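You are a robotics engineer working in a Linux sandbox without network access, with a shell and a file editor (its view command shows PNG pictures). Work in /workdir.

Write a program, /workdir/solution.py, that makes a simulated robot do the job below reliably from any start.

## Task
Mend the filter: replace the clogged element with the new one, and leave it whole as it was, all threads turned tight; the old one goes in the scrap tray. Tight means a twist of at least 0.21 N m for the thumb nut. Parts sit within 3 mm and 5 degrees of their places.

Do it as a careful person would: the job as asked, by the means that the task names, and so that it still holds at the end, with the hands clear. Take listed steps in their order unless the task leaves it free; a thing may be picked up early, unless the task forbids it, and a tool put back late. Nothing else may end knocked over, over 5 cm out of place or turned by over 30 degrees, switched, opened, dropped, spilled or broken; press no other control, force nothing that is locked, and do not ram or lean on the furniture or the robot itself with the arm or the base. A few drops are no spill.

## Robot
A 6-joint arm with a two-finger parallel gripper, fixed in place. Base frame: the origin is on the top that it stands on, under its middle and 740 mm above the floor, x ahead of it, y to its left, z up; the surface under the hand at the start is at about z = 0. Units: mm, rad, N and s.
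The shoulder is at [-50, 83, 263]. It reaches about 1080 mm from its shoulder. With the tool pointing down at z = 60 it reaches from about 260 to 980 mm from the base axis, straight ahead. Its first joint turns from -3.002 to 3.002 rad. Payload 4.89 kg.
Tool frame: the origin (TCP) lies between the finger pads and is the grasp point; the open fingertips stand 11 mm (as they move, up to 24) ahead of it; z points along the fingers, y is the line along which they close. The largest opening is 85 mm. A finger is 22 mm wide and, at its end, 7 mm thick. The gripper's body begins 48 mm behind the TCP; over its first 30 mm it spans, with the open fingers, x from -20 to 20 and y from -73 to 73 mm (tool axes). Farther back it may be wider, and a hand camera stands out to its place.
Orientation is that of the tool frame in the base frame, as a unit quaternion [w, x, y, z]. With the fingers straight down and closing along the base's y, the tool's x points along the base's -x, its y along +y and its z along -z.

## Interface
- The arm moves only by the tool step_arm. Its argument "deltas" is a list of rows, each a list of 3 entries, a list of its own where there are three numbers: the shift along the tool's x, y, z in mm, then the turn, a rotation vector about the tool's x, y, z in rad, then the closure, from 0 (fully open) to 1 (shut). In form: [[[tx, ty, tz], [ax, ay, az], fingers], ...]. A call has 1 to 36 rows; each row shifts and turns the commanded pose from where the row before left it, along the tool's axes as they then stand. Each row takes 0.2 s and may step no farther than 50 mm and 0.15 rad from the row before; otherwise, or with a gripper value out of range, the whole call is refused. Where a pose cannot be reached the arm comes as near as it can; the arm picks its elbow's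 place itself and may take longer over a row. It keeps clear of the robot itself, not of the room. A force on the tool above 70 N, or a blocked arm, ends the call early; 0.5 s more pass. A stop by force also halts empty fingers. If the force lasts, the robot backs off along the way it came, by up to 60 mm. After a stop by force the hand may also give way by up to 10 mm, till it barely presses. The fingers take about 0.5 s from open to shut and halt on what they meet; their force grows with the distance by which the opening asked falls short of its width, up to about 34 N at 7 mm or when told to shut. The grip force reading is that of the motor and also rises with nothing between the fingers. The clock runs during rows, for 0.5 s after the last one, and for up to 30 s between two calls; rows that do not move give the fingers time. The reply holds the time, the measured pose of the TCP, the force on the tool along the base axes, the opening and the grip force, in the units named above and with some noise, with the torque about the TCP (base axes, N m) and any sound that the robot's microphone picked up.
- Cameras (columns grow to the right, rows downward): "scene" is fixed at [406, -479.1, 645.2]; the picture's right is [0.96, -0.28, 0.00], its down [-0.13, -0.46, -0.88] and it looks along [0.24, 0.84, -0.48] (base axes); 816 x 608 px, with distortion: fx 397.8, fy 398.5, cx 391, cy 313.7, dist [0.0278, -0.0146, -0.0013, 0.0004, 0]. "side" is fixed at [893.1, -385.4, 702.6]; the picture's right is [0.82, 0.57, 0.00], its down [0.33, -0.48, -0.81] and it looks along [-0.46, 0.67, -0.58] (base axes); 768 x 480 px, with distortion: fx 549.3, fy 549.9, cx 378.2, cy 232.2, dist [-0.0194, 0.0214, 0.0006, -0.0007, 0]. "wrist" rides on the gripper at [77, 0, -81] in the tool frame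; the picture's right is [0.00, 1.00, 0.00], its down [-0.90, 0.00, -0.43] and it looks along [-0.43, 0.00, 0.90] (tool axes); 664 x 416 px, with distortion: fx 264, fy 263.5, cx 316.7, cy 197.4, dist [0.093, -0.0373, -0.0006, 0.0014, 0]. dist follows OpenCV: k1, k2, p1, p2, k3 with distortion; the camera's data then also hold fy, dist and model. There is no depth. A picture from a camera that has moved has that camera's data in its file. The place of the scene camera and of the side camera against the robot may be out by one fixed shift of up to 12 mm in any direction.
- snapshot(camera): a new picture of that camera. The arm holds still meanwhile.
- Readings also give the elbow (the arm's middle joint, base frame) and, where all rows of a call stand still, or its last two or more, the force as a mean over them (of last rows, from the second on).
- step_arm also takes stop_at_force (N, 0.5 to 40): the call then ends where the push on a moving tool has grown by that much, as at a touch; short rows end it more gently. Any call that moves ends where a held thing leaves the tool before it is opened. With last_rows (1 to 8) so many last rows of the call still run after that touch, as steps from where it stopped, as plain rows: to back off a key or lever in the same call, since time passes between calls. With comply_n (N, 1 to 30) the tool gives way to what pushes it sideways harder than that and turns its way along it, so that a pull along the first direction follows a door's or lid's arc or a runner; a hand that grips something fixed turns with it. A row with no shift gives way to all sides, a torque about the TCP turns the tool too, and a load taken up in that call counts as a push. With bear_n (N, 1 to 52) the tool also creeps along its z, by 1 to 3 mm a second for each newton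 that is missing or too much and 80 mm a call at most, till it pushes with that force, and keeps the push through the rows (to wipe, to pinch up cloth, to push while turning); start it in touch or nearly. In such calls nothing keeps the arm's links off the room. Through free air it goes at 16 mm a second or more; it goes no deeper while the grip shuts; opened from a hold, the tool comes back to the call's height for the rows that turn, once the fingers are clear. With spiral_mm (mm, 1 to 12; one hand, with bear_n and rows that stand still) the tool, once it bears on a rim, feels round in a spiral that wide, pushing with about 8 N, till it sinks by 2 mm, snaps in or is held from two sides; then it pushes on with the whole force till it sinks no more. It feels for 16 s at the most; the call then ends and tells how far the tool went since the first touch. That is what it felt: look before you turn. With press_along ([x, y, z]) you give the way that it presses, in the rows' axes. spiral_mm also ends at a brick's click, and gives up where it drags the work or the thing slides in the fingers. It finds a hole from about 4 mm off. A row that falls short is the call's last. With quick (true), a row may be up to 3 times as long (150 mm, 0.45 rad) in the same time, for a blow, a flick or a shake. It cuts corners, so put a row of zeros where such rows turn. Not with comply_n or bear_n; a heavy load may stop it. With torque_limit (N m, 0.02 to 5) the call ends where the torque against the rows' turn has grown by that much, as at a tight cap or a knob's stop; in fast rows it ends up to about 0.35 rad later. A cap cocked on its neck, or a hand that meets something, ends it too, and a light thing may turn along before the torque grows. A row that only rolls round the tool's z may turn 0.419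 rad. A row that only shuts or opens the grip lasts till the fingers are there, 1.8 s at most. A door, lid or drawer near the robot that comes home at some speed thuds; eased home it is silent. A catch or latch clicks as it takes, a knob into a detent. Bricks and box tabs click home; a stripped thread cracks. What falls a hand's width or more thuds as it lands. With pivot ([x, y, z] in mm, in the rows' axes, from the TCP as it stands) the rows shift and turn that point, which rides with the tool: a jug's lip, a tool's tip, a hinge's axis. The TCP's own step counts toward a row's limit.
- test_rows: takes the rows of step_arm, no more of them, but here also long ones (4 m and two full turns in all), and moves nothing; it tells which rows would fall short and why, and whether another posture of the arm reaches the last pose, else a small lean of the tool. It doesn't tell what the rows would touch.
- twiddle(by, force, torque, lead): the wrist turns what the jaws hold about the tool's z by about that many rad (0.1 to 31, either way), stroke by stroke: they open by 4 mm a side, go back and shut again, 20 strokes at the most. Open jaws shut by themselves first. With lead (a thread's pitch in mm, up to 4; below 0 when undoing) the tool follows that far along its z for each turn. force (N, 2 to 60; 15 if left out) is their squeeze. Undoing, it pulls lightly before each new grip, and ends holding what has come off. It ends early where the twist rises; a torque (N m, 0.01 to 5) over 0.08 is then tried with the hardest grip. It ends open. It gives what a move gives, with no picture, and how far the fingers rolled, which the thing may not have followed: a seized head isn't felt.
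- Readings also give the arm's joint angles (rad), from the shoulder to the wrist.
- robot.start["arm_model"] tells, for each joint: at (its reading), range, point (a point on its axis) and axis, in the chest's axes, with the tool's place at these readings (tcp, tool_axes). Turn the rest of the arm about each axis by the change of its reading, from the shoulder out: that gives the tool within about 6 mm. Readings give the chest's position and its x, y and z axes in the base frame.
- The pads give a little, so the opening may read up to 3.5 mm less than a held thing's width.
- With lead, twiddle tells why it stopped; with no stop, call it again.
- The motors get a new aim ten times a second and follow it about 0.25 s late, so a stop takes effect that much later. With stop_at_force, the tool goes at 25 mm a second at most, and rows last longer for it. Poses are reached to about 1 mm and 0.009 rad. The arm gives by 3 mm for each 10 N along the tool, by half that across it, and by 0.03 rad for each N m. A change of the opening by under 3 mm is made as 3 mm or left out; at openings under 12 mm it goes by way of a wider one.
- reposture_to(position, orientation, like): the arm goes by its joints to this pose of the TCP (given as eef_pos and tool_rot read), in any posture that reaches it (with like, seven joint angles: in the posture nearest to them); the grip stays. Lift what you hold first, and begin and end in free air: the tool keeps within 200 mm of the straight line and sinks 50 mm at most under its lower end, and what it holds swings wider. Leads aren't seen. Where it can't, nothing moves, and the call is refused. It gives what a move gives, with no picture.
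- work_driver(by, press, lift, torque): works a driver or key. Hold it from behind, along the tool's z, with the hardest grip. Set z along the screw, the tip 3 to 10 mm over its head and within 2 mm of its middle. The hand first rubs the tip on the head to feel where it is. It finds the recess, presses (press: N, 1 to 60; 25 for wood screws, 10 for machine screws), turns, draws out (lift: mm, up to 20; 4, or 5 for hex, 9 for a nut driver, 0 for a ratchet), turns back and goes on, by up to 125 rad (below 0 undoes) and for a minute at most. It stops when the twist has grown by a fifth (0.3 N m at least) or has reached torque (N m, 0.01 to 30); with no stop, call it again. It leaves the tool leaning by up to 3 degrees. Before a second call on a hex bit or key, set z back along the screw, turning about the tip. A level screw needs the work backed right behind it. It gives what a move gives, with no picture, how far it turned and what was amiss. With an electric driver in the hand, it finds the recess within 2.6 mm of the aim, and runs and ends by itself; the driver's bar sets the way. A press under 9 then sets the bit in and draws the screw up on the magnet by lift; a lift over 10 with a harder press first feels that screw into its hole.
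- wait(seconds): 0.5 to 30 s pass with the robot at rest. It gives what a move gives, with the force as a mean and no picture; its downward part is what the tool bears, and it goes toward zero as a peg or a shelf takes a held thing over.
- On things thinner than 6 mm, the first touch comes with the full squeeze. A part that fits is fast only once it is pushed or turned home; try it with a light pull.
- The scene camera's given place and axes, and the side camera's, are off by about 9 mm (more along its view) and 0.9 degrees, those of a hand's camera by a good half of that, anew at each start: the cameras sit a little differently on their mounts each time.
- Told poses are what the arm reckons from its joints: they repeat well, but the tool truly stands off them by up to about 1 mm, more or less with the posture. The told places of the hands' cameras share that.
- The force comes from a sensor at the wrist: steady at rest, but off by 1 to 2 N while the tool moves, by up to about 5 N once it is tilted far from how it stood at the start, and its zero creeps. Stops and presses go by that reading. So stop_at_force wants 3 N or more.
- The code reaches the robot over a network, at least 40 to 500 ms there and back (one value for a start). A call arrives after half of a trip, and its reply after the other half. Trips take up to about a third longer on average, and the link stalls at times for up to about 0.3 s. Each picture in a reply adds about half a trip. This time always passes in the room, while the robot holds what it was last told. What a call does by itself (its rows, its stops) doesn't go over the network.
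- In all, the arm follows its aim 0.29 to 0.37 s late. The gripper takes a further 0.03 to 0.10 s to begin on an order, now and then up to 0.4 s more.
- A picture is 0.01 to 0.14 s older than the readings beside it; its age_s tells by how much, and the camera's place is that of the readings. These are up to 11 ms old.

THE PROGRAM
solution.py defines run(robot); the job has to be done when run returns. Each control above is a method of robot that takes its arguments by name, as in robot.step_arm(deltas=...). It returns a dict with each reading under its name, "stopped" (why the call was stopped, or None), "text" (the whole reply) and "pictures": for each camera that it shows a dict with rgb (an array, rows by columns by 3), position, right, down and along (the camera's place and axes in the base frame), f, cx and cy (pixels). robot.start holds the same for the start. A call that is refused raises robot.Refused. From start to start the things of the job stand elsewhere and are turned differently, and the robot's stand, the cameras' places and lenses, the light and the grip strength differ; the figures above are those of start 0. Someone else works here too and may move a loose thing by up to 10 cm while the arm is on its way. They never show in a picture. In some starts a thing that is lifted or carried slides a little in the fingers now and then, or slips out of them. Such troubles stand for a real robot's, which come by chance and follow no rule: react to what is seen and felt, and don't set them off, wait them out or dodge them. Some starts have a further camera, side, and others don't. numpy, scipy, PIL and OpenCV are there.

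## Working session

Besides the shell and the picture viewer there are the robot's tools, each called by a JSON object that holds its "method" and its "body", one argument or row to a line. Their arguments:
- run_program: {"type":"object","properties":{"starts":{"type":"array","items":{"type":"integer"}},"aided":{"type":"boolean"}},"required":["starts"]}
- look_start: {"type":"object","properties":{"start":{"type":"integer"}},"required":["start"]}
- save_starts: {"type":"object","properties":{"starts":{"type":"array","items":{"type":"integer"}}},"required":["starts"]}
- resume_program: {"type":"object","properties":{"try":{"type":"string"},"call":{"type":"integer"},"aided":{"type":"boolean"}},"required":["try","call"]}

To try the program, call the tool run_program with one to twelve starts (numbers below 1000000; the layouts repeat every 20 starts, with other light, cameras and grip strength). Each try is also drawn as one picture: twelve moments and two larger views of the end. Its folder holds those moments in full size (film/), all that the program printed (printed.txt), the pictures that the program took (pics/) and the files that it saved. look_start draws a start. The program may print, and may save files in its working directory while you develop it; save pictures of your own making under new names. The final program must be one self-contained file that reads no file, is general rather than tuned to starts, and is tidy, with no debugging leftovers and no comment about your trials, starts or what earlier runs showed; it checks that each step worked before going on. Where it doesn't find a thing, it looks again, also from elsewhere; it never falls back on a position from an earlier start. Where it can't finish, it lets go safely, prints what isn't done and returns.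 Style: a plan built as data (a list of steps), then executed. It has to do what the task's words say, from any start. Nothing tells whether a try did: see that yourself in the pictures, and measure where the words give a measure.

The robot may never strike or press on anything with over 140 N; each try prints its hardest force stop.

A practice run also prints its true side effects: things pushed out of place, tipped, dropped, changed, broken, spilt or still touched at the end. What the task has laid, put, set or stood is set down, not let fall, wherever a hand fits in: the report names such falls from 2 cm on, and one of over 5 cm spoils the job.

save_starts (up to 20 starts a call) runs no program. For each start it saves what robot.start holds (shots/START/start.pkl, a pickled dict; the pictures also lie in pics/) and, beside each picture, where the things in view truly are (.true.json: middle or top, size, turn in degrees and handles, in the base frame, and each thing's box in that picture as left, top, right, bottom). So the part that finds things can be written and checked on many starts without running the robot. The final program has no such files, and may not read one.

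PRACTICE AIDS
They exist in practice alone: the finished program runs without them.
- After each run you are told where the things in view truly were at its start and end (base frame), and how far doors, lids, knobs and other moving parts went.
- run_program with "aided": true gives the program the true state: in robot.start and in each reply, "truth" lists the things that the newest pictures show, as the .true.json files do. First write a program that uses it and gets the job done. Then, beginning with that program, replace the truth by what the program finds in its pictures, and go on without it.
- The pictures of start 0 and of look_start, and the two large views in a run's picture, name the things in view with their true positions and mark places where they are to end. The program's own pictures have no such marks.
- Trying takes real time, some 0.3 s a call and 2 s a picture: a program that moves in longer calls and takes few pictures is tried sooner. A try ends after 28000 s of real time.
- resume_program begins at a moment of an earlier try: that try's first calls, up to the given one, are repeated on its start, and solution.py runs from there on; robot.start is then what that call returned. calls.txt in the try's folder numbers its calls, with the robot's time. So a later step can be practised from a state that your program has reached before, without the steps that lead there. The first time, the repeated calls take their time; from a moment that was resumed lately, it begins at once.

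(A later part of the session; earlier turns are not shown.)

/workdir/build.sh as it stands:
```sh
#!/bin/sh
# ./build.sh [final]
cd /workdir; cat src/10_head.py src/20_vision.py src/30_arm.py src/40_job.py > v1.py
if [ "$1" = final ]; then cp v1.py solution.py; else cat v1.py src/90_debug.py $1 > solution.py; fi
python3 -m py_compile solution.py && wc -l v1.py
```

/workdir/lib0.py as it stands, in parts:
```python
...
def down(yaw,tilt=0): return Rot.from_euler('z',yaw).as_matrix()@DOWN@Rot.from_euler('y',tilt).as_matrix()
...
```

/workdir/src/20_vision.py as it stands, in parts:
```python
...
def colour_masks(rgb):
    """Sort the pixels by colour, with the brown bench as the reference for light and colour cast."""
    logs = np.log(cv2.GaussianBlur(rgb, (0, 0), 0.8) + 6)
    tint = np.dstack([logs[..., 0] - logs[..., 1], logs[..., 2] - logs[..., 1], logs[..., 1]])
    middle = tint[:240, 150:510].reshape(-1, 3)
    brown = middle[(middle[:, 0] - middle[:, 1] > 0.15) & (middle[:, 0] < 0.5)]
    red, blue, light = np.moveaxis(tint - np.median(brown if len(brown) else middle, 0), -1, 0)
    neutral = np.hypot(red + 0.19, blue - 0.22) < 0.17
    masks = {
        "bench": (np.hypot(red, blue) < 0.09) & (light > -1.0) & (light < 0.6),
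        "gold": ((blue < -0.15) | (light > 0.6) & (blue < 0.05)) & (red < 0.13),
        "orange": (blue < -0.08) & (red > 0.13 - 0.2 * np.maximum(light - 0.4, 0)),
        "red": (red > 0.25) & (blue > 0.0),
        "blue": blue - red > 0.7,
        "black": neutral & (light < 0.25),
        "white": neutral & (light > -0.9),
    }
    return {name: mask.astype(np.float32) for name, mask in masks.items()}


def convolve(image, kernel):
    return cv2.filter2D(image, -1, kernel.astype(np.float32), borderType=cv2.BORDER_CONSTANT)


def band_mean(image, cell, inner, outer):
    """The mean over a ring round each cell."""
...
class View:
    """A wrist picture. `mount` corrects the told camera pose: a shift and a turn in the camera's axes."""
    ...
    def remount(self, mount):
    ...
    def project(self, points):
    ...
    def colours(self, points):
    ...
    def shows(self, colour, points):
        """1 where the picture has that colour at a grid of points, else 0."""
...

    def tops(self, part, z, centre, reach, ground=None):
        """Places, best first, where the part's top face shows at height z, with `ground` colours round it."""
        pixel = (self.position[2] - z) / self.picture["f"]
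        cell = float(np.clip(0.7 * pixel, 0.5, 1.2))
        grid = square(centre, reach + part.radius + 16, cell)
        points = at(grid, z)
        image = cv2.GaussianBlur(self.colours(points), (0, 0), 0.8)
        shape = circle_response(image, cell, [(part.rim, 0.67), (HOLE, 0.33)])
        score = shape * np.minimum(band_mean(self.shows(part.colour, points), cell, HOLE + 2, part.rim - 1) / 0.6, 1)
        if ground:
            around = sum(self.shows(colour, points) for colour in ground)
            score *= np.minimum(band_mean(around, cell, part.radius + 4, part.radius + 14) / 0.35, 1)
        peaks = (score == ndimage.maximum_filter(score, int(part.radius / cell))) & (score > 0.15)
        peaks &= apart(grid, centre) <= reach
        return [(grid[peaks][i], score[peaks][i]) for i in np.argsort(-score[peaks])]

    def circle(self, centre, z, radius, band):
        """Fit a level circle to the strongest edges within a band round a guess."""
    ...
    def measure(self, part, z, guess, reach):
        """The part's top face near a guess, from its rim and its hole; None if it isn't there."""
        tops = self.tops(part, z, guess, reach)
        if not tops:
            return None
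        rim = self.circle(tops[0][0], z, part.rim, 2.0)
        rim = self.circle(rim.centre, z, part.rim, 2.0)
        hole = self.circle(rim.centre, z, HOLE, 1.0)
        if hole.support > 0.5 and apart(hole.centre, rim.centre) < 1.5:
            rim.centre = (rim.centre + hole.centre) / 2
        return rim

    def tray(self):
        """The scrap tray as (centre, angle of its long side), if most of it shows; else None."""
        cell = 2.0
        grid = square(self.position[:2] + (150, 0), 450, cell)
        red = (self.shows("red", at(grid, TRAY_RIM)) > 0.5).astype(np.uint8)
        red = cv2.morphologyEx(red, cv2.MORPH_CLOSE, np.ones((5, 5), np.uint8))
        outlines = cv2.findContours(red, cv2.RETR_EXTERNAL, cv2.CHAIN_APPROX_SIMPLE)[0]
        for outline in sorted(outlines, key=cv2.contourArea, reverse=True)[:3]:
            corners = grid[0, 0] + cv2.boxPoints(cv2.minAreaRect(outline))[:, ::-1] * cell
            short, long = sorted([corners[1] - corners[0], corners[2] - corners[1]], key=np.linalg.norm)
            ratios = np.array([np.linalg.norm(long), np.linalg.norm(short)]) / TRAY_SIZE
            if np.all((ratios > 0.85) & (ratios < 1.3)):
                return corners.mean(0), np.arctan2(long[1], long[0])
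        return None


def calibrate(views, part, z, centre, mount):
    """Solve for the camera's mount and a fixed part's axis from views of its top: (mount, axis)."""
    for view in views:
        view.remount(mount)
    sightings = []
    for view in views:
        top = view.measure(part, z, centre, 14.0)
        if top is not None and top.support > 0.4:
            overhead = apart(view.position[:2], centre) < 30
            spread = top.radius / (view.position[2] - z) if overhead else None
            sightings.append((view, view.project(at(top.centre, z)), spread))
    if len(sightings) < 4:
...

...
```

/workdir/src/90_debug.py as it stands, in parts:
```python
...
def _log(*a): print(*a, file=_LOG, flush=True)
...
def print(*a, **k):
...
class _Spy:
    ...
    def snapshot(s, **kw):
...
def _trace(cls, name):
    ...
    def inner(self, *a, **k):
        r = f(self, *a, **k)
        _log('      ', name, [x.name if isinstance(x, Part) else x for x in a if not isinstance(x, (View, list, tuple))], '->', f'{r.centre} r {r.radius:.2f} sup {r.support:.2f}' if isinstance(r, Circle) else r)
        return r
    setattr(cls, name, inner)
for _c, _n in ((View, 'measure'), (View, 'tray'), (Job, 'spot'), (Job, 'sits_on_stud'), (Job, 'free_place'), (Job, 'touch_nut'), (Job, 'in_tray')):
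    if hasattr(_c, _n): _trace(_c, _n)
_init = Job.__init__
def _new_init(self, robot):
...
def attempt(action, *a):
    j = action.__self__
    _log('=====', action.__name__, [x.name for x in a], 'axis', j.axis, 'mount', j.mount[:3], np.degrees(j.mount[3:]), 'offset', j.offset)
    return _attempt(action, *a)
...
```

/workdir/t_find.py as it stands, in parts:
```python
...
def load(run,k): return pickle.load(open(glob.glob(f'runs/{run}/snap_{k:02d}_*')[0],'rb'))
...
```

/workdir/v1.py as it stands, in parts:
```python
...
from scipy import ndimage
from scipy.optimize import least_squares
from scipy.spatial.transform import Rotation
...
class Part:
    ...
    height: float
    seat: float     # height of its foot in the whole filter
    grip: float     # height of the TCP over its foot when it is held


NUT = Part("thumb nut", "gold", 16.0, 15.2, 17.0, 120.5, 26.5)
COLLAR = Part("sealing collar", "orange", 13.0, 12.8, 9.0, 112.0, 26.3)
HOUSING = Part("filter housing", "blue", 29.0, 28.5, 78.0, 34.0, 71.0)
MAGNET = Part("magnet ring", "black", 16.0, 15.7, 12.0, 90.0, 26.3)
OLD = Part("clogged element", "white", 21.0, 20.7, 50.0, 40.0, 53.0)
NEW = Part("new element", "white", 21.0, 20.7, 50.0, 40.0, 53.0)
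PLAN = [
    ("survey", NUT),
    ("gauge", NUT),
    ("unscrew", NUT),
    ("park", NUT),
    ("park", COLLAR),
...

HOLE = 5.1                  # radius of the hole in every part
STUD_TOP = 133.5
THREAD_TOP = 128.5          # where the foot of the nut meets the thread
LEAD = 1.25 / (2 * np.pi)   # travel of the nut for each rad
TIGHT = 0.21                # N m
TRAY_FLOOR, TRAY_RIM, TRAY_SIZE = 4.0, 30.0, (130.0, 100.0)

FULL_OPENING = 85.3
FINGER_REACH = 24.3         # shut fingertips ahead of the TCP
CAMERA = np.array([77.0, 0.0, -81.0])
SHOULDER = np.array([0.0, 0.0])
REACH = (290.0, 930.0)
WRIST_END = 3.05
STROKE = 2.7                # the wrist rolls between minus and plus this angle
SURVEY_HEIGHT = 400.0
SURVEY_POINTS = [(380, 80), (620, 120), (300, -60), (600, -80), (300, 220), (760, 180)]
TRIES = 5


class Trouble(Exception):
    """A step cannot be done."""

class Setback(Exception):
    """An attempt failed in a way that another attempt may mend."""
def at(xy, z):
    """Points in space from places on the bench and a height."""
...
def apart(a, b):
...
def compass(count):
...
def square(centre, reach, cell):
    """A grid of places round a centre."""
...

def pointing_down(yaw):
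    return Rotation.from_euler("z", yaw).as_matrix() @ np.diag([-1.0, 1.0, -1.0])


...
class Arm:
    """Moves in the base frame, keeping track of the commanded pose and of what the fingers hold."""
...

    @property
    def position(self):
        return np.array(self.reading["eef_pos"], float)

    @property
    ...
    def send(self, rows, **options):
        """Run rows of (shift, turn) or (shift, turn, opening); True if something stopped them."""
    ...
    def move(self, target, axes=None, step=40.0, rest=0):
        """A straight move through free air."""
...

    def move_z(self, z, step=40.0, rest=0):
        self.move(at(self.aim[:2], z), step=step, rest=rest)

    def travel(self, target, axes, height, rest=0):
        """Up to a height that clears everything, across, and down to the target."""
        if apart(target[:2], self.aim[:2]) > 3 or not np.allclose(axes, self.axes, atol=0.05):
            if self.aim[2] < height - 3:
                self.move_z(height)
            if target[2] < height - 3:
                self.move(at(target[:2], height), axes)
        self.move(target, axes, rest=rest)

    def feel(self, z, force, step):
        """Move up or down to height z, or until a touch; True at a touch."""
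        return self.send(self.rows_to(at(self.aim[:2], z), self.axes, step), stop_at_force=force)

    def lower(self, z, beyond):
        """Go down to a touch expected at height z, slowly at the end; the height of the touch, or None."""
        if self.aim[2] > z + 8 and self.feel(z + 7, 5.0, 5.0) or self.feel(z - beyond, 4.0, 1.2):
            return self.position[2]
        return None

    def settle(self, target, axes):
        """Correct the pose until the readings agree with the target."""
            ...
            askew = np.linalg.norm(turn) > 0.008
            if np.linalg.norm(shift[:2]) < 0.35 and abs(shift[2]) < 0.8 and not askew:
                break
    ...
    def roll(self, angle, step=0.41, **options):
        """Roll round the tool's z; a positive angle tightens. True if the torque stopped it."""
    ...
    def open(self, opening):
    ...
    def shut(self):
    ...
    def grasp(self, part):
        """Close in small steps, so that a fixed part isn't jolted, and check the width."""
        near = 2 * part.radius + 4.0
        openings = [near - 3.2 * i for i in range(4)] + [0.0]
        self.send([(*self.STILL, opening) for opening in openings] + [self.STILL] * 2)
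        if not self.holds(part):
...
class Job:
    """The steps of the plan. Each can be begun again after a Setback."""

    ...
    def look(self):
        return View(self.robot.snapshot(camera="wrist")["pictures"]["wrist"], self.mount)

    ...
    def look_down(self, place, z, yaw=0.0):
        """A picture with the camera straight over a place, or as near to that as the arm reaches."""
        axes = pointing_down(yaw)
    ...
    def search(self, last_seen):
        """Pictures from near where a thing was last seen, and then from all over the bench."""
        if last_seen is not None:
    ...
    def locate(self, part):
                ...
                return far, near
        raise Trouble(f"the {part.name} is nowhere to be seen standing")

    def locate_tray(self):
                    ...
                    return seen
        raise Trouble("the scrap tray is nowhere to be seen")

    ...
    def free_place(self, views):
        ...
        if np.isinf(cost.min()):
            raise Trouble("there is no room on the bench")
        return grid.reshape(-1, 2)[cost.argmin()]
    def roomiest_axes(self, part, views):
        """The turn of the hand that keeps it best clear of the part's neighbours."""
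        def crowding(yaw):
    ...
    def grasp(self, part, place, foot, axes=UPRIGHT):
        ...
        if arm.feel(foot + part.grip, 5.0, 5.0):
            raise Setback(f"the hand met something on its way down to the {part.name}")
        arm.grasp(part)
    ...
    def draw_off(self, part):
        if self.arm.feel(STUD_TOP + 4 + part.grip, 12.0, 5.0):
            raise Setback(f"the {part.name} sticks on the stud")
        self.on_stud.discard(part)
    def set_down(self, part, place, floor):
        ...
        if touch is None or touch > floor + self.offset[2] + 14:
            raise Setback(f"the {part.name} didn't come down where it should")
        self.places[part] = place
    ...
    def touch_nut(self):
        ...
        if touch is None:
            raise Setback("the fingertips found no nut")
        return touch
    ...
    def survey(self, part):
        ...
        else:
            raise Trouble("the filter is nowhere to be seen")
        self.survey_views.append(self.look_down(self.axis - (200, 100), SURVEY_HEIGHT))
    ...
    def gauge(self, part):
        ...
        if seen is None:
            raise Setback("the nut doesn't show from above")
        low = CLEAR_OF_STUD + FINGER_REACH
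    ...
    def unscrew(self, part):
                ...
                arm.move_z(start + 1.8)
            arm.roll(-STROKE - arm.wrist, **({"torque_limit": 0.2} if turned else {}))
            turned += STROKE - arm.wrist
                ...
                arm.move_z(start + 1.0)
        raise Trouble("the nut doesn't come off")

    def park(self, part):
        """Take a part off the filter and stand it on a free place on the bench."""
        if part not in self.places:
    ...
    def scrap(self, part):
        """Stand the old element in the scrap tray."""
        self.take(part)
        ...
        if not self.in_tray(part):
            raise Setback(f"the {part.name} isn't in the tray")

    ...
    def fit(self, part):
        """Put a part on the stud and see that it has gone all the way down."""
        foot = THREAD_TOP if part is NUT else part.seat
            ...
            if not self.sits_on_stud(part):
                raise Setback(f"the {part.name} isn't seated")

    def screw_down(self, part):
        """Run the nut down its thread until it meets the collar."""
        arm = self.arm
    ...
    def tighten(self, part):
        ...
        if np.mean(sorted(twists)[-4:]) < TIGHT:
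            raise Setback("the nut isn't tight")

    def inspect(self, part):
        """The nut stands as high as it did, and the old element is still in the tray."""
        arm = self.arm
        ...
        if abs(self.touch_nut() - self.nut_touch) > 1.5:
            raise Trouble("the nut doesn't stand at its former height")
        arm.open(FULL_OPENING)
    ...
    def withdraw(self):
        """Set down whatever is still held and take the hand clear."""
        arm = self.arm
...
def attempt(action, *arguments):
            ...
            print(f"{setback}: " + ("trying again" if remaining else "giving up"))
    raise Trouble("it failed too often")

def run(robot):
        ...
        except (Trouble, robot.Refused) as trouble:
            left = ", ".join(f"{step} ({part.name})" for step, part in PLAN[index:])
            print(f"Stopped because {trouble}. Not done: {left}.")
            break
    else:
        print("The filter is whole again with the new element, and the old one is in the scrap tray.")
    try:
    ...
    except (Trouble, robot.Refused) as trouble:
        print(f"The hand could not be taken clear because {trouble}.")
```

View /workdir/view/a.png

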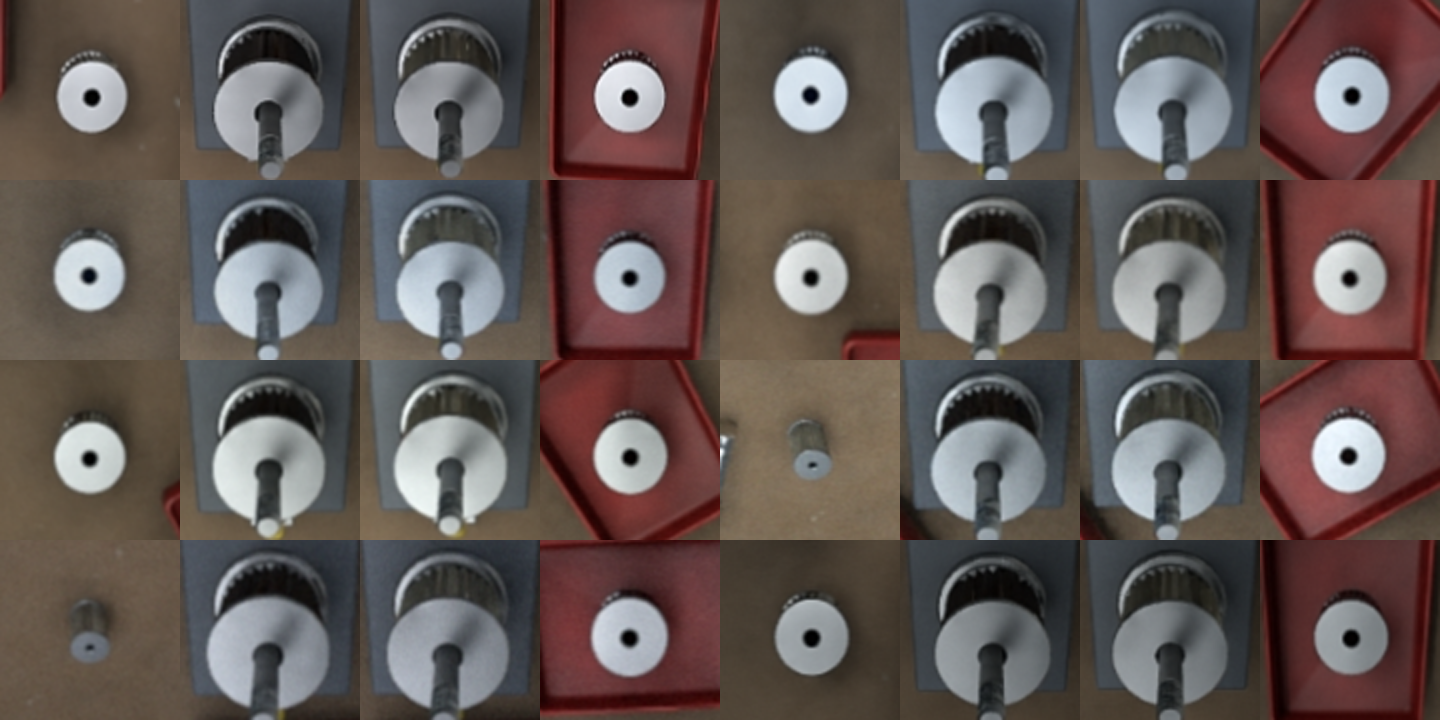

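```bash
cd /workdir; cp -r src src_v1; python3 - <<'E'
s=open('src/10_head.py').read()
s=s.replace('''    seat: float     # height of its foot in the whole filter
''','''    seat: float     # height of its foot when it has been slid down the stud
''')
s=s.replace('17.0, 120.5, 26.5)','17.0, 128.5, 26.5)').replace('13.0, 12.8, 9.0','13.0, 12.5, 9.0').replace('16.0, 15.7, 12.0','16.0, 15.6, 12.0').replace('21.0, 20.7, 50.0','21.0, 20.5, 50.0')
a=s.index('HOLE = 5.1'); b=s.index('class Trouble')
s=s[:a]+'''HOLE = 5.1                  # radius of the hole in every part
BASE_TOP = 34.0
STUD_TOP = 133.5
THREAD = 8.0                # the nut's way from the start of the thread to the collar
LEAD = 1.25 / (2 * np.pi)   # the nut's way for each rad
NUT_TOP = NUT.seat - THREAD + NUT.height
TIGHT = 0.21                # N m
TRAY_FLOOR, TRAY_RIM, TRAY_SIZE = 4.0, 30.0, (130.0, 100.0)

FULL_OPENING = 85.3
CAMERA = np.array([77.0, 0.0, -81.0])
REACH = (330.0, 940.0)      # from the base axis, with the tool pointing down
WRIST_END = 3.05
STROKE = 2.7                # the wrist rolls between minus and plus this angle
HOVER = 185.0               # a TCP height at which the empty hand clears the filter
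SURVEY_HEIGHT = 400.0
SURVEY_POINTS = [(380, 80), (620, 120), (260, -60), (600, -80), (260, 200), (760, 160)]
TRIES = 6


'''+s[b:]
s=s.replace('''def pointing_down(yaw):
    return Rotation.from_euler("z", yaw).as_matrix() @ np.diag([-1.0, 1.0, -1.0])
''','''def pointing_down(yaw=0.0, lean=0.0):
    """The tool's axes, turned about the vertical and leant about the line along which the fingers close."""
    return Rotation.from_euler("ZY", [yaw, np.pi + lean]).as_matrix()


def fingertips(opening):
    """How far the fingertips stand ahead of the TCP."""
    return np.interp(opening, [30, 42, 58, FULL_OPENING], [24.3, 23.0, 20.0, 11.0])
''')
open('src/10_head.py','w').write(s)

s=open('src/20_vision.py').read()
s=s.replace('''    return {name: mask.astype''','''    masks["thing"] = ~(masks["bench"] | masks["red"])
    return {name: mask.astype''')
s=s.replace('''def convolve(image''','''def side_colour(part):
    """The elements are pleated between their end caps; the other parts are of one colour."""
    return "thing" if part in (OLD, NEW) else part.colour


def peaks(score, grid, spacing, least):
    """The places of the local maxima of a score, best first."""
    cell = apart(grid[0, 0], grid[0, 1])
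    found = (score == ndimage.maximum_filter(score, int(spacing / cell))) & (score > least)
    return grid[found][np.argsort(-score[found])]


def convolve(image''')
s=s.replace("def tops(self, part, z, centre, reach, ground=None):","def tops(self, part, z, centre, reach, ground=(), least=0.33):")
s=s.replace('''        peaks = (score == ndimage.maximum_filter(score, int(part.radius / cell))) & (score > 0.15)
        peaks &= apart(grid, centre) <= reach
        return [(grid[peaks][i], score[peaks][i]) for i in np.argsort(-score[peaks])]
''','''        return [place for place in peaks(score, grid, part.radius, least) if apart(place, centre) <= reach]

    def patches(self, part, centre, reach):
        """Places, best first, of patches of the part's colour and about its size."""
        cell = 2.0
        grid = square(centre, reach, cell)
        colour = self.shows(side_colour(part), at(grid, part.radius))
        size = np.sqrt(2 * part.radius * part.height / np.pi)
        extent = np.hypot(part.radius, part.height / 2)
        score = band_mean(colour, cell, 0, size) - band_mean(colour, cell, extent + 5, extent + 15)
        return list(peaks(score, grid, 2 * extent, 0.45))

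    def overlap(self, part, place, angle):
        """How well the outline of the part, lying on its side in this direction, matches its colour."""
        axis = np.array([np.cos(angle), np.sin(angle), 0.0])
        ring = compass(16) @ np.array([[-axis[1], axis[0], 0.0], [0.0, 0.0, 1.0]])
        middle = at(place, part.radius)
        corner = np.round(self.project(middle)).astype(int) - 90
        colour = cv2.getRectSubPix(self.masks[side_colour(part)], (181, 181), tuple(map(float, corner + 90)))
        filled = []
        for margin in (0.0, 5.0):
            ends = [middle + ring * (part.radius + margin) + axis * side * (part.height / 2 + margin) for side in (-1, 1)]
            outline = cv2.convexHull(np.round((self.project(np.concatenate(ends)) - corner) * 16).astype(np.int32))
            filled.append(cv2.fillConvexPoly(np.zeros((181, 181), np.uint8), outline, 1, shift=4) > 0)
        return colour[filled[0]].mean() - colour[filled[1] & ~filled[0]].mean()
''')
s=s.replace('''        tops = self.tops(part, z, guess, reach)
        if not tops:
            return None
        rim = self.circle(tops[0][0], z, part.rim, 2.0)''','''        tops = self.tops(part, z, guess, reach, least=0.15)
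        if not tops:
            return None
        rim = self.circle(tops[0], z, part.rim, 2.0)''')
s=s.replace('''        return rim

''','''        return rim if rim.support > 0.35 and abs(rim.radius / part.rim - 1) < 0.12 else None

''')
s=s.replace('''def calibrate(views, part, z, centre, mount):
    """Solve for the camera's mount and a fixed part's axis from views of its top: (mount, axis)."""
''','''def fit_lying(views, part, guess):
    """The (place, direction, match) of a part that lies on its side near a guess."""
    def mismatch(pose):
        return -np.mean([view.overlap(part, pose[:2], pose[2]) for view in views])

    starts = [np.r_[place, angle] for place in square(guess, 8, 4.0).reshape(-1, 2)
              for angle in np.arange(12) * np.pi / 12]
    start = min(starts, key=mismatch)
    best = minimize(mismatch, start, method="Nelder-Mead",
                    options={"initial_simplex": start + np.vstack([np.zeros(3), np.diag([3, 3, 0.2])]), "maxfev": 150})
    return best.x[:2], best.x[2], -best.fun


def calibrate(views, centre, mount):
    """Solve for the camera's mount and the filter's axis from views of the tight nut: (mount, axis)."""
    part, z = NUT, NUT_TOP
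''')
s=s.replace("        if top is not None and top.support > 0.4:\n","        if top is not None:\n")
open('src/20_vision.py','w').write(s)
s=open('src/10_head.py').read()
s=s.replace("import least_squares","import least_squares, minimize")
open('src/10_head.py','w').write(s)

s=open('src/30_arm.py').read()
s=s.replace('''    def move_z(self, z, step=40.0, rest=0):
        self.move(at(self.aim[:2], z), step=step, rest=rest)
''','''    def move_z(self, z, step=40.0):
        self.move(at(self.aim[:2], z), step=step)
''')
a=s.index('    def travel('); b=s.index('    def feel(')
s=s[:a]+'''    def travel(self, target, axes, height, rest=0):
        """Up to a height that clears everything, across, and down to the target; gently with a load."""
        step = 25.0 if self.held else 40.0
        if apart(target[:2], self.aim[:2]) > 3 or not np.allclose(axes, self.axes, atol=0.05):
            if self.aim[2] < height - 3:
                self.move_z(height, step)
            if target[2] < height - 3:
                self.move(at(target[:2], height), axes, step)
        self.move(target, axes, step, rest)

    def swing(self, axes, ahead):
        """Turn the tool about a point that lies ahead of the TCP."""
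        turn = Rotation.from_matrix(self.axes.T @ axes).as_rotvec()
        count = int(max(1, np.ceil(np.linalg.norm(turn) / 0.08)))
        pivot = np.array([0.0, 0.0, ahead])
        shift = pivot - Rotation.from_rotvec(turn / count).apply(pivot)
        if self.send([(shift, turn / count)] * count):
            raise Setback("the arm was stopped as it turned")

'''+s[b:]
s=s.replace("def settle(self, target, axes):","def settle(self, target, axes, within=1.0):")
s=s.replace("if np.linalg.norm(shift[:2]) < 0.35 and abs(shift[2]) < 0.8 and not askew:","if np.linalg.norm(shift[:2]) < within and abs(shift[2]) < 1.2 and not askew:")
s=s.replace('''    @property
    def force(self):
        return np.array(self.reading.get("mean force", self.reading["contact_force"]), float)
''','''    @property
    def yaw(self):
        return np.arctan2(-self.axes[0, 1], self.axes[1, 1])
''')
s=s.replace('''        near = 2 * part.radius + 4.0
        openings = [near - 3.2 * i for i in range(4)] + [0.0]
''','''        openings = [2 * part.radius + 4.0 - 3.2 * i for i in range(4)] + [0.0]
''')
open('src/30_arm.py','w').write(s)
E
cat > src/40_job.py <<'E'
# ---------------------------------------------------------------- the job

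UPRIGHT = pointing_down()


def reachable(place):
    return REACH[0] < np.linalg.norm(place) < REACH[1]


def hand_outline(width):
    """Points, in the tool's axes, on the fingers, the knuckles and the camera, opened for this width."""
    fingers = [(x, side * (width / 2 + y), z) for x in (-13, 13) for side in (-1, 1)
               for y, z in ((12, 20), (20, 20), (28, -15))]
    knuckles = [(x, side * y, -45) for x in (-22, 22) for side in (-1, 1) for y in (55, 78)]
    camera = [(x, y, -60) for x in (70, 100) for y in (-25, 0, 25)]
    return np.array(fingers + knuckles + camera, float)


@dataclass
class Sighting:
    place: np.ndarray
    floor: float
    views: list
    lying: float = None     # the direction of its axis, if it is on its side


class Job:
    """The steps of the plan. Each can be begun again after a Setback."""

    def __init__(self, robot):
        self.robot = robot
        self.arm = Arm(robot)
        self.mount = np.zeros(6)
        self.survey_views = []
        self.axis = None            # the stud, as the arm reckons it with the tool at yaw 0
        self.nut_touch = None       # TCP height at which shut fingertips touch the tight nut
        self.nut_rise = 0.0         # how far the nut has been undone
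        self.regrips = {}           # where the nut was felt, by the angle of the wrist
        self.places = {}            # where each loose part was last seen
        self.tray = None
        self.blocked_places = []
        self.blocked_yaws = []
        self.across = 0.0           # the held part's axis from the TCP, along the tool's x
        self.drop = 0.0             # its foot below the TCP, as it was gripped
        self.seen_across = 0.0      # where its top showed then

    # ---- looking

    def look(self):
        return View(self.robot.snapshot(camera="wrist")["pictures"]["wrist"], self.mount)

    def travel(self, place, z, axes=UPRIGHT, rest=0):
        height = max(HOVER, STUD_TOP + 16 + self.drop) if self.arm.held else HOVER
        self.arm.travel(at(place, z), axes, height, rest)

    def look_down(self, place, z, yaw=0.0):
        """A picture with the camera straight over a place, or as near to that as the arm reaches."""
        axes = pointing_down(yaw)
        target = place - (axes @ CAMERA)[:2]
        distance = np.linalg.norm(target)
        self.travel(target * np.clip(distance, *REACH) / distance, z, axes, rest=1)
        return self.look()

    def search(self, last_seen):
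        """Pictures from near where a thing was last seen, and then from all over the bench."""
        if last_seen is not None:
            yield self.look_down(last_seen - (75, 0), 280.0)
            yield self.look_down(last_seen - (170, 0), SURVEY_HEIGHT)
        for point in SURVEY_POINTS:
            if self.arm.aim[2] < SURVEY_HEIGHT - 3:
                self.arm.move_z(SURVEY_HEIGHT)
            yield self.look_down(np.array(point, float), SURVEY_HEIGHT)

    def may_be(self, part, place):
        """Whether a place is within reach and not that of something else."""
        others = [spot for other, spot in self.places.items() if other is not part]
        return reachable(place) and apart(place, self.axis) > 14 and all(apart(place, spot) > 20 for spot in others)

    def standing(self, part, view):
        """The (place, floor) of whatever looks like the part, standing on the bench or on the filter."""
        hint = self.places.get(part, self.axis)
        tops = view.tops(part, part.height, view.position[:2] + (120, 0), 330, ("bench", "red"))
        found = [(place, 0.0) for place in sorted(tops, key=lambda place: apart(place, hint))]
        for floor, reach in ((BASE_TOP, 55), (COLLAR.seat, HOUSING.radius)):
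            found += [(place, floor) for place in view.tops(part, floor + part.height, self.axis, reach)]
        return [(place, floor) for place, floor in found if self.may_be(part, place)]

    def locate(self, part):
        """Find a loose part and measure it from straight above."""
        for far in self.search(self.places.get(part, self.axis)):
            for place, floor in self.standing(part, far)[:2]:
                near = self.look_down(place, max(HOVER, floor + part.height + 125))
                top = near.measure(part, floor + part.height, place, 20.0)
                if top is not None and top.support > 0.6 and self.may_be(part, top.centre):
                    self.places[part] = top.centre
                    return Sighting(top.centre, floor or near.floor(part, top.centre), [far, near])
            patches = far.patches(part, far.position[:2] + (120, 0), 330)
            for place in [place for place in patches if self.may_be(part, place)][:2]:
                views = [self.look_down(place - (shift, 0), z) for shift, z in ((110, HOVER + 30), (0, HOVER))]
                place, angle, match = fit_lying(views, part, place)
                if match > 0.6:
                    self.places[part] = place
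                    return Sighting(place, views[1].floor(part, place), views, angle)
        raise Trouble(f"the {part.name} is nowhere to be seen")

    def locate_tray(self):
        """Find the scrap tray; gives the picture that shows it from above."""
        for far in self.search(self.tray):
            place = far.tray()
            if place is not None and reachable(place):
                near = far if apart(far.position[:2], place) < 90 else self.look_down(place - (60, 0), 280.0)
                place = near.tray()
                if place is not None:
                    self.tray = place
                    return near
        raise Trouble("the scrap tray is nowhere to be seen")

    def in_tray(self, part):
        tops = self.locate_tray().tops(part, TRAY_FLOOR + part.height, self.tray, 45.0, ("red",))
        if tops:
            self.places[part] = tops[0]
        return bool(tops)

    def sits_on_stud(self, part):
        """Look whether a part is on the stud, at its own height."""
        self.travel(self.axis, HOVER, rest=1)
        top = self.look().measure(part, part.seat + part.height, self.axis, 6.0)
        return top is not None and apart(top.centre, self.axis) < 3.5

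    def held_across(self, part):
        """Where the held part's top shows, along the tool's x; None if it isn't properly between the fingers."""
        tcp = self.arm.position
        top = self.look().measure(part, tcp[2] - self.drop + part.height, tcp[:2], 16.0)
        return None if top is None else self.arm.axes[:2, 0] @ (top.centre - tcp[:2])

    def slide(self, part):
        """How far the held part has slid down in the fingers, or None. To the camera it seems to come nearer."""
        across = self.held_across(part)
        if across is None:
            return None
        return (across - self.seen_across) * (self.drop - part.height - CAMERA[2]) / CAMERA[0]

    def free_place(self, stretch=1.0, nearest=450.0):
        """A place near the filter with bare bench all round it, `stretch` times as far along x."""
        cell = 4.0
        grid = square(self.axis, 380, cell)
        bare = np.max([view.shows("bench", at(grid, 0.0)) for view in self.survey_views], axis=0) > 0.5
        bare = ~ndimage.binary_opening(~bare, np.ones((3, 3)))
        things = [(place, part.radius) for part, place in self.places.items()]
        things += [(place, 25) for place in self.blocked_places] + [(self.tray, 70), (self.axis, 55)]
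        for place, radius in things:
            bare &= apart(grid, place) > radius
        room = ndimage.distance_transform_edt(np.pad(bare, 1), (cell / stretch, cell))[1:-1, 1:-1]
        camera = grid + (UPRIGHT @ CAMERA)[:2]
        cost = apart(grid, self.axis) + 8 * np.maximum(80 - room, 0) + 8 * np.maximum(85 - apart(camera, self.axis), 0)
        cost[(apart(grid, 0) < nearest) | (apart(grid, 0) > REACH[1] - 110) | (room < 45)] = np.inf
        if np.isinf(cost.min()):
            raise Trouble("there is no room on the bench")
        return grid.reshape(-1, 2)[cost.argmin()]

    def roomiest_yaw(self, part, seen, yaws):
        """The turn of the hand that keeps it best clear of the part's neighbours."""
        def crowding(yaw):
            points = hand_outline(2 * part.radius) @ pointing_down(yaw).T + at(seen.place, seen.floor + part.grip)
            now, before = (np.max([view.shows("bench", points[None])[0] for view in views], axis=0)
                           for views in (seen.views, self.survey_views))
            hidden = np.where(points[:, 2] > HOUSING.height + 4, 0.4 * (1 - np.maximum(now, before)), 1 - now)
            by_stud = np.maximum(1 - apart(points[:, :2], self.axis) / 35, 0) * (points[:, 2] < STUD_TOP + 15)
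            tried = sum(abs(yaw - other) < 0.3 for other in self.blocked_yaws)
            return hidden.sum() + 10 * by_stud.sum() + 6 * tried + 1.5 * abs(yaw) + 1.5 * (yaw != 0)

        return min(yaws, key=crowding)

    # ---- handling

    def let_go(self, part):
        """Open the fingers round a part that stands on something, and draw them back."""
        self.arm.open(2 * part.radius + 14)
        self.arm.move(self.arm.aim - 30 * self.arm.axes[:, 2], step=15.0)

    def close_on(self, part, place, z, yaw, top):
        """Come down round a part whose top is at the given height, and close on it."""
        arm, axes = self.arm, pointing_down(yaw)
        above = at(place, max(top + 32, 115.0))
        arm.opening = min(2 * part.radius + 22, FULL_OPENING)
        self.travel(place, above[2], axes)
        arm.settle(above, axes)
        if arm.feel(z, 5.0, 5.0) and arm.position[2] > z + 2:
            self.blocked_yaws.append(yaw)
            arm.move(above, step=20.0)
            raise Setback(f"the hand met something on its way down to the {part.name}")
        self.blocked_yaws = []
        arm.grasp(part)

    def grasp(self, part, place, foot, yaw=0.0):
        """Grip a standing part, see that it is well between the fingers, and note how it is held."""
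        arm = self.arm
        self.close_on(part, place, foot + part.grip, yaw, foot + part.height)
        self.across = arm.axes[:2, 0] @ (place - arm.position[:2])
        self.drop = arm.position[2] - foot
        self.seen_across = self.held_across(part)
        if self.seen_across is None or abs(self.seen_across - self.across) > 4.0:
            self.let_go(part)
            raise Setback(f"the {part.name} isn't well between the fingers")

    def take(self, part):
        """Get a part upright into the hand from wherever it is, clear of the stud."""
        arm = self.arm
        if arm.held is not part:
            arm.open(FULL_OPENING)
            if part not in self.places and self.sits_on_stud(part):
                self.grasp(part, self.axis, part.seat)
            else:
                seen = self.locate(part)
                if seen.lying is not None:
                    self.stand_up(part, seen)
                    seen = self.locate(part)
                if seen.lying is not None:
                    raise Setback(f"the {part.name} still lies on its side")
                self.grasp(part, seen.place, seen.floor, self.roomiest_yaw(part, seen, np.arange(-8, 9) * np.pi / 16))
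                del self.places[part]
        if apart(arm.aim[:2], self.axis) > 15:
            arm.move_z(arm.aim[2] + 20, step=10.0)
        elif arm.aim[2] < STUD_TOP + self.drop + 6 and arm.feel(STUD_TOP + self.drop + 8, 12.0, 5.0):
            self.let_go(part)
            raise Setback(f"the {part.name} sticks on the stud")

    def stand_up(self, part, seen):
        """Carry a part that lies on its side to an open place and give it a quarter turn there."""
        arm = self.arm
        ahead = fingertips(2 * part.radius) - min(0.3 * part.radius, 7.0)
        yaw = (seen.lying + np.pi / 2) % np.pi - np.pi / 2
        leans = [0.96, -0.61]
        if part is HOUSING and self.closed_end_towards_camera(part, seen, yaw):
            leans.reverse()
        self.close_on(part, seen.place, seen.floor + part.radius + ahead, yaw, seen.floor + 2 * part.radius)
        del self.places[part]
        self.drop = part.radius + ahead
        place = self.free_place(stretch=2.2, nearest=540.0)
        try:
            self.travel(place, self.drop + 70)
            arm.lower(self.drop, beyond=6.0)
            arm.open(2 * part.radius + 6)
            self.places[part] = place
            arm.swing(pointing_down(lean=leans[0]), ahead)
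            arm.grasp(part)
            arm.move_z(arm.aim[2] + 35, step=10.0)
            arm.swing(pointing_down(lean=leans[1]), ahead)
            arm.lower(max(part.height / 2, 12.0) + ahead * np.cos(leans[1]), beyond=12.0)
        finally:
            if arm.held:
                arm.feel(0.0, 4.0, 1.2) if arm.aim[2] > 80 else None
            self.let_go(part)
            arm.move_z(arm.aim[2] + 70)
            arm.swing(UPRIGHT, 0.0)

    def closed_end_towards_camera(self, part, seen, yaw):
        """Whether the end of the lying housing that faces the camera has the small dark hole."""
        axes = pointing_down(yaw)
        self.travel(seen.place + 90 * axes[:2, 0], HOVER, axes, rest=1)
        view = self.look()
        middle = at(seen.place, seen.floor + part.radius) + axes[:, 0] * part.height / 2
        face = middle + square((0, 0), 18, 1.0) @ axes[:, 1:].T
        light = np.log(view.colours(face).sum(-1).clip(0) + 18)
        contrast = band_mean(light, 1.0, 8, 11) - band_mean(light, 1.0, 0, 3)
        return contrast[11:-11, 11:-11].max() > 0.35

    def set_down(self, part, place, floor):
        arm = self.arm
        self.travel(place - self.across * UPRIGHT[:2, 0], floor + 65 + self.drop, rest=1)
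        slide = self.slide(part)
        rest = floor + self.drop + (8.0 if slide is None else slide)
        touch = arm.lower(rest, beyond=14.0)
        if touch is None or touch > rest + 7:
            self.blocked_places.append(place)
            arm.move_z(arm.aim[2] + 30, step=10.0)
            raise Setback(f"the {part.name} didn't come down where it should")
        self.places[part] = place
        self.let_go(part)

    def thread_on(self, part):
        """Slide the held part down the stud, feeling for the hole if need be; True if it got home."""
        arm = self.arm
        above = at(self.axis - self.across * UPRIGHT[:2, 0], STUD_TOP + 16 + self.drop)
        self.travel(above[:2], above[2])
        arm.settle(above, UPRIGHT, within=0.35)
        slide = self.slide(part)
        if slide is None or abs(slide) > 9:
            return False
        entry = STUD_TOP - (part.height - 4 if part is HOUSING else 0)
        home = part.seat + self.drop
        if arm.lower(entry + self.drop + slide, beyond=3.0) is None:
            arm.lower(home + slide, beyond=8.0)
        doubt = 2.5 if part is NUT else 12.0
        for width, allowed in ((4.0, min(slide, 0) + doubt), (7.0, slide + doubt)):
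            if arm.position[2] > home + allowed:
                arm.send([arm.STILL] * 3, bear_n=6.0, spiral_mm=width)
        return arm.position[2] < home + slide + doubt

    def touch_nut(self):
        """The TCP's height when the shut fingertips touch the top of the tight nut."""
        top = NUT_TOP + fingertips(0)
        self.travel(self.axis, HOVER)
        self.arm.shut()
        touch = self.arm.lower(top, beyond=8.0)
        self.arm.move_z(HOVER)
        if touch is None:
            raise Setback("the fingertips found no nut")
        return touch

    def regrip_nut(self, wrist):
        """Roll the open hand to a wrist angle and grip the nut on its thread."""
        arm = self.arm
        z = NUT.seat - THREAD + self.nut_rise + NUT.grip
        arm.open(2 * NUT.radius + 12)
        if apart(arm.aim, at(self.axis, z)) > 8:
            self.close_on(NUT, self.axis, z, 0.0, z - NUT.grip + NUT.height)
            arm.open(2 * NUT.radius + 12)
        arm.roll(wrist - arm.wrist)
        arm.settle(at(self.regrips.get(wrist, self.axis), z), pointing_down(arm.yaw))
        arm.grasp(NUT)
        self.regrips[wrist] = arm.position[:2]

    def turn_nut(self, wrist, **options):
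        """Roll the gripped nut to a wrist angle; True if the twist stopped it."""
        before = self.arm.wrist
        stopped = self.arm.roll(wrist - before, **options)
        self.nut_rise = float(np.clip(self.nut_rise - (self.arm.wrist - before) * LEAD, 0, THREAD))
        return stopped

    # ---- the steps

    def survey(self, part):
        """Find the filter by its nut, and the new element and the tray."""
        self.survey_views = []
        for view in self.search(None):
            self.survey_views.append(view)
            tops = view.tops(part, NUT_TOP, view.position[:2] + (120, 0), 330, ("blue",))
            tops = [place for place in tops if reachable(place)]
            if tops:
                self.axis = tops[0]
                break
        else:
            raise Trouble("the filter is nowhere to be seen")
        self.survey_views += [self.look_down(self.axis + shift, SURVEY_HEIGHT) for shift in ((-200, -100), (90, -130))]
        for view in self.survey_views:
            standing, tray = self.standing(NEW, view), view.tray()
            if standing and standing[0][1] == 0:
                self.places[NEW] = standing[0][0]
            if tray is not None and reachable(tray):
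                self.tray = tray
        if NEW not in self.places:
            self.locate(NEW)
        if self.tray is None:
            self.locate_tray()

    def gauge(self, part):
        """Calibrate the camera on the nut, then find the nut's height and the stud's axis by touch."""
        views = [self.look_down(self.axis, 320.0)]
        top = views[0].measure(part, NUT_TOP, self.axis, 30.0)
        if top is None:
            raise Setback("the nut doesn't show from above")
        views += [self.look_down(top.centre, HOVER, yaw) for yaw in (1.2, 2.4, -1.2, -2.4, 0.0)]
        self.mount, self.axis = calibrate(views, top.centre, self.mount)
        self.travel(self.axis, HOVER, rest=1)
        self.mount, self.axis = calibrate(views + [self.look()], self.axis, self.mount)
        for view in self.survey_views + views:
            view.remount(self.mount)
        top = views[-1].measure(part, NUT_TOP, self.axis, 6.0)
        if top is None:
            raise Setback("the nut doesn't show from above")
        self.axis = top.centre
        self.nut_touch = self.touch_nut()
        self.close_on(part, self.axis, NUT_TOP - part.height + part.grip, 0.0, NUT_TOP)
        self.axis[1] = self.arm.position[1]

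    def unscrew(self, part):
        """Undo the nut stroke by stroke, under a light pull, until it lifts."""
        arm = self.arm
        for _ in range(14):
            self.regrip_nut(STROKE)
            z = arm.aim[2]
            if self.nut_rise > 0:
                arm.move_z(z + 1.8)
            self.turn_nut(-STROKE, **({"torque_limit": 0.2} if self.nut_rise > THREAD / 2 else {}))
            if self.nut_rise > 0.7 * THREAD:
                if not arm.feel(z + 9, 5.0, 1.0):
                    arm.move_z(STUD_TOP + part.grip + 10, step=5.0)
                    arm.roll(arm.yaw)
                    arm.send([arm.STILL])
                    self.across, self.drop = 0.0, part.grip
                    self.seen_across = 0.0
                    return
                arm.move_z(z + 1.0)
        raise Trouble("the nut doesn't come off")

    def park(self, part):
        """Take a part off the filter and stand it on a free place on the bench."""
        self.take(part)
        self.set_down(part, self.free_place(), 0.0)
        self.travel(self.places[part], HOVER, rest=1)
        top = self.look().measure(part, part.height, self.places[part], 12.0)
        if top is None:
            raise Setback(f"the {part.name} doesn't stand where it was put")
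        self.places[part] = top.centre

    def scrap(self, part):
        """Stand the old element in the scrap tray."""
        self.locate_tray()
        self.take(part)
        self.set_down(part, self.tray, TRAY_FLOOR)
        self.arm.open(FULL_OPENING)
        if not self.in_tray(part):
            raise Setback(f"the {part.name} isn't in the tray")

    def fit(self, part):
        """Put a part on the stud and see that it has gone all the way down."""
        self.take(part)
        if not self.thread_on(part):
            self.park(part)
            raise Setback(f"the {part.name} didn't go onto the stud")
        if part is NUT:
            self.nut_rise = THREAD
        else:
            self.let_go(part)
            if not self.sits_on_stud(part):
                raise Setback(f"the {part.name} isn't seated")

    def screw_down(self, part):
        """Run the nut down its thread until it meets the collar."""
        arm = self.arm
        if self.nut_rise > THREAD - 1 and arm.held is not part:
            self.fit(part)
        for stroke in range(14):
            if stroke or arm.held is not part:
                self.regrip_nut(-STROKE)
            arm.move_z(arm.aim[2] - 0.8)
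            before = arm.wrist
            if self.turn_nut(STROKE, step=0.3, torque_limit=0.12):
                if self.nut_rise < 2.0:
                    return
                if arm.wrist - before < 1.0:
                    break
        self.unscrew(part)
        self.fit(part)
        raise Setback("the nut didn't run down its thread")

    def tighten(self, part):
        """Turn the nut on in small steps until the wrist feels well over the twist that is asked."""
        arm = self.arm
        self.regrip_nut(-1.0)
        twists, felt = [], 0.0
        while felt < 1.35 * TIGHT and len(twists) < 30:
            arm.send([(np.zeros(3), np.array([0, 0, 0.05])), arm.STILL])
            twists.append(arm.twist)
            felt = max(felt, sum(twists[-4:]) / 4)
        self.let_go(part)
        if felt < 1.05 * TIGHT:
            raise Setback("the nut isn't tight")
        print(f"The nut took a twist of {felt:.2f} N m.")

    def inspect(self, part):
        """The nut stands as high as it did, and the old element is still in the tray."""
        if abs(self.touch_nut() - self.nut_touch) > 1.5:
            raise Trouble("the nut doesn't stand at its former height")
        self.arm.open(FULL_OPENING)
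        if not self.in_tray(OLD):
            self.scrap(OLD)

    def withdraw(self):
        """Set down whatever is still held and take the hand clear."""
        if self.arm.held:
            self.park(self.arm.held)
        self.arm.move_z(max(self.arm.aim[2], 300.0))


def attempt(action, *arguments):
    for remaining in reversed(range(TRIES)):
        try:
            return action(*arguments)
        except Setback as setback:
            print(f"Setback: {setback}; " + ("trying again." if remaining else "giving up."))
    raise Trouble("it failed too often")


def run(robot):
    job = Job(robot)
    for index, (step, part) in enumerate(PLAN):
        try:
            attempt(getattr(job, step), part)
        except (Trouble, robot.Refused) as trouble:
            left = ", ".join(f"{step} ({part.name})" for step, part in PLAN[index:])
            print(f"Stopped because {trouble}. Not done: {left}.")
            break
    else:
        print("The filter is whole again with the new element, and the old one is in the scrap tray.")
    try:
        attempt(job.withdraw)
    except (Trouble, robot.Refused) as trouble:
        print(f"The hand could not be taken clear because {trouble}.")
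E
python3 - <<'E'
s=open('/workdir/src/20_vision.py').read()
s=s.replace('''        """The scrap tray as (centre, angle of its long side), if most of it shows; else None."""''','''        """The middle of the scrap tray, if most of it shows; else None."""''')
s=s.replace('''            short, long = sorted([corners[1] - corners[0], corners[2] - corners[1]], key=np.linalg.norm)
            ratios = np.array([np.linalg.norm(long), np.linalg.norm(short)]) / TRAY_SIZE
''','''            ratios = np.sort(apart(corners[1:3], corners[:2]))[::-1] / TRAY_SIZE
''').replace("return corners.mean(0), np.arctan2(long[1], long[0])","return corners.mean(0)")
s=s.replace('''    def tray(self):''','''    def floor(self, part, place):
        """The height of what a part rests on: the tray or the bench."""
        around = at(place + compass(24) * (part.radius + 10), TRAY_FLOOR)
        return TRAY_FLOOR if self.shows("red", around[None]).mean() > 0.4 else 0.0

    def tray(self):''')
open('/workdir/src/20_vision.py','w').write(s)
s=open('/workdir/src/90_debug.py').read()
s=s.replace("(Job, 'spot')","(Job, 'standing'), (Job, 'slide'), (Job, 'held_across'), (Job, 'roomiest_yaw'), (View, 'patches'), (Job, 'closed_end_towards_camera')").replace(", 'offset', j.offset","").replace("(View, list, tuple)","(View, list, tuple, Sighting)")
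s=s.replace("_init = Job.__init__","_fl = fit_lying\ndef fit_lying(*a):\n    r = _fl(*a); _log('       fit_lying', r); return r\n_init = Job.__init__")
s=s.replace("[x.name if isinstance(x, Part) else x for x in a if not","[x.name if isinstance(x, Part) else x for x in a[:3] if np.size(x) < 5 and not")
s=s.replace("if np.size(x) < 5 and not isinstance(x, (View, list, tuple, Sighting))","if not isinstance(x, (View, list, tuple, Sighting)) and np.size(x) < 5")
open('/workdir/src/90_debug.py','w').write(s)
E
./build.sh; python3 -c "
from v1 import *
print(pointing_down(0.3,0.2)); print(Rotation.from_euler('z',0.3).as_matrix()@np.diag([-1,1,-1.])@Rotation.from_euler('y',0.2).as_matrix())"; grep -n '===== fit\|===== scrap' -A1 runs/012_start1/log.txt | cut -c1-120 | head -8; sed -n '198,204p' runs/012_start1/calls.txt; grep 'free_place' runs/012_start1/log.txt
```

```text
995 v1.py
[[-9.36293364e-01 -2.95520207e-01 -1.89796061e-01]
 [-2.89629478e-01  9.55336489e-01 -5.87108017e-02]
 [ 1.98669331e-01 -3.46944695e-18 -9.80066578e-01]]
[[-0.93629336 -0.29552021 -0.18979606]
 [-0.28962948  0.95533649 -0.0587108 ]
 [ 0.19866933  0.         -0.98006658]]
219:===== scrap ['clogged element'] axis [499.57 139.7 ] mount [ 4.14 -1.57 -2.66] [0.67 0.22 0.08] offset [ 0.33  0.   
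220-174 t 284.7 scrap.take.open 2  p [414.5, 140.6, 184.4] F [0.23, 1.03, -0.69] T [-0.15, 0.05, 0.01] w 84.8 j6 0.014 
--
255:===== fit ['new element'] axis [499.57 139.7 ] mount [ 4.14 -1.57 -2.66] [0.67 0.22 0.08] offset [ 0.83  0.   52.4 ]
256-202 t 322.1 fit.take.open 2  p [756.3, 180.8, 280.0] F [0.1, 1.47, 0.04] T [-0.21, 0.02, 0.01] w 84.8 j6 0.063 
--
287:===== fit ['magnet ring'] axis [499.57 139.7 ] mount [ 4.14 -1.57 -2.66] [0.67 0.22 0.08] offset [ 0.22  0.   53.  ]
288-229 t 360.8 fit.take.open 2  p [499.5, 139.6, 184.1] F [-0.29, 1.79, -1.1] T [-0.23, -0.06, -0.01] w 85.1 j6 0.009 
198 319.1 s snapshot
199 320.4 s step_arm
200 320.6 s snapshot
201 320.8 s snapshot
202 322.1 s step_arm
203 324.1 s step_arm
204 324.2 s snapshot
       free_place [] -> [387.57  63.7 ]
       free_place [] -> [387.57 215.7 ]
       free_place [] -> [471.57   7.7 ]
       free_place [] -> [335.57 139.7 ]
```

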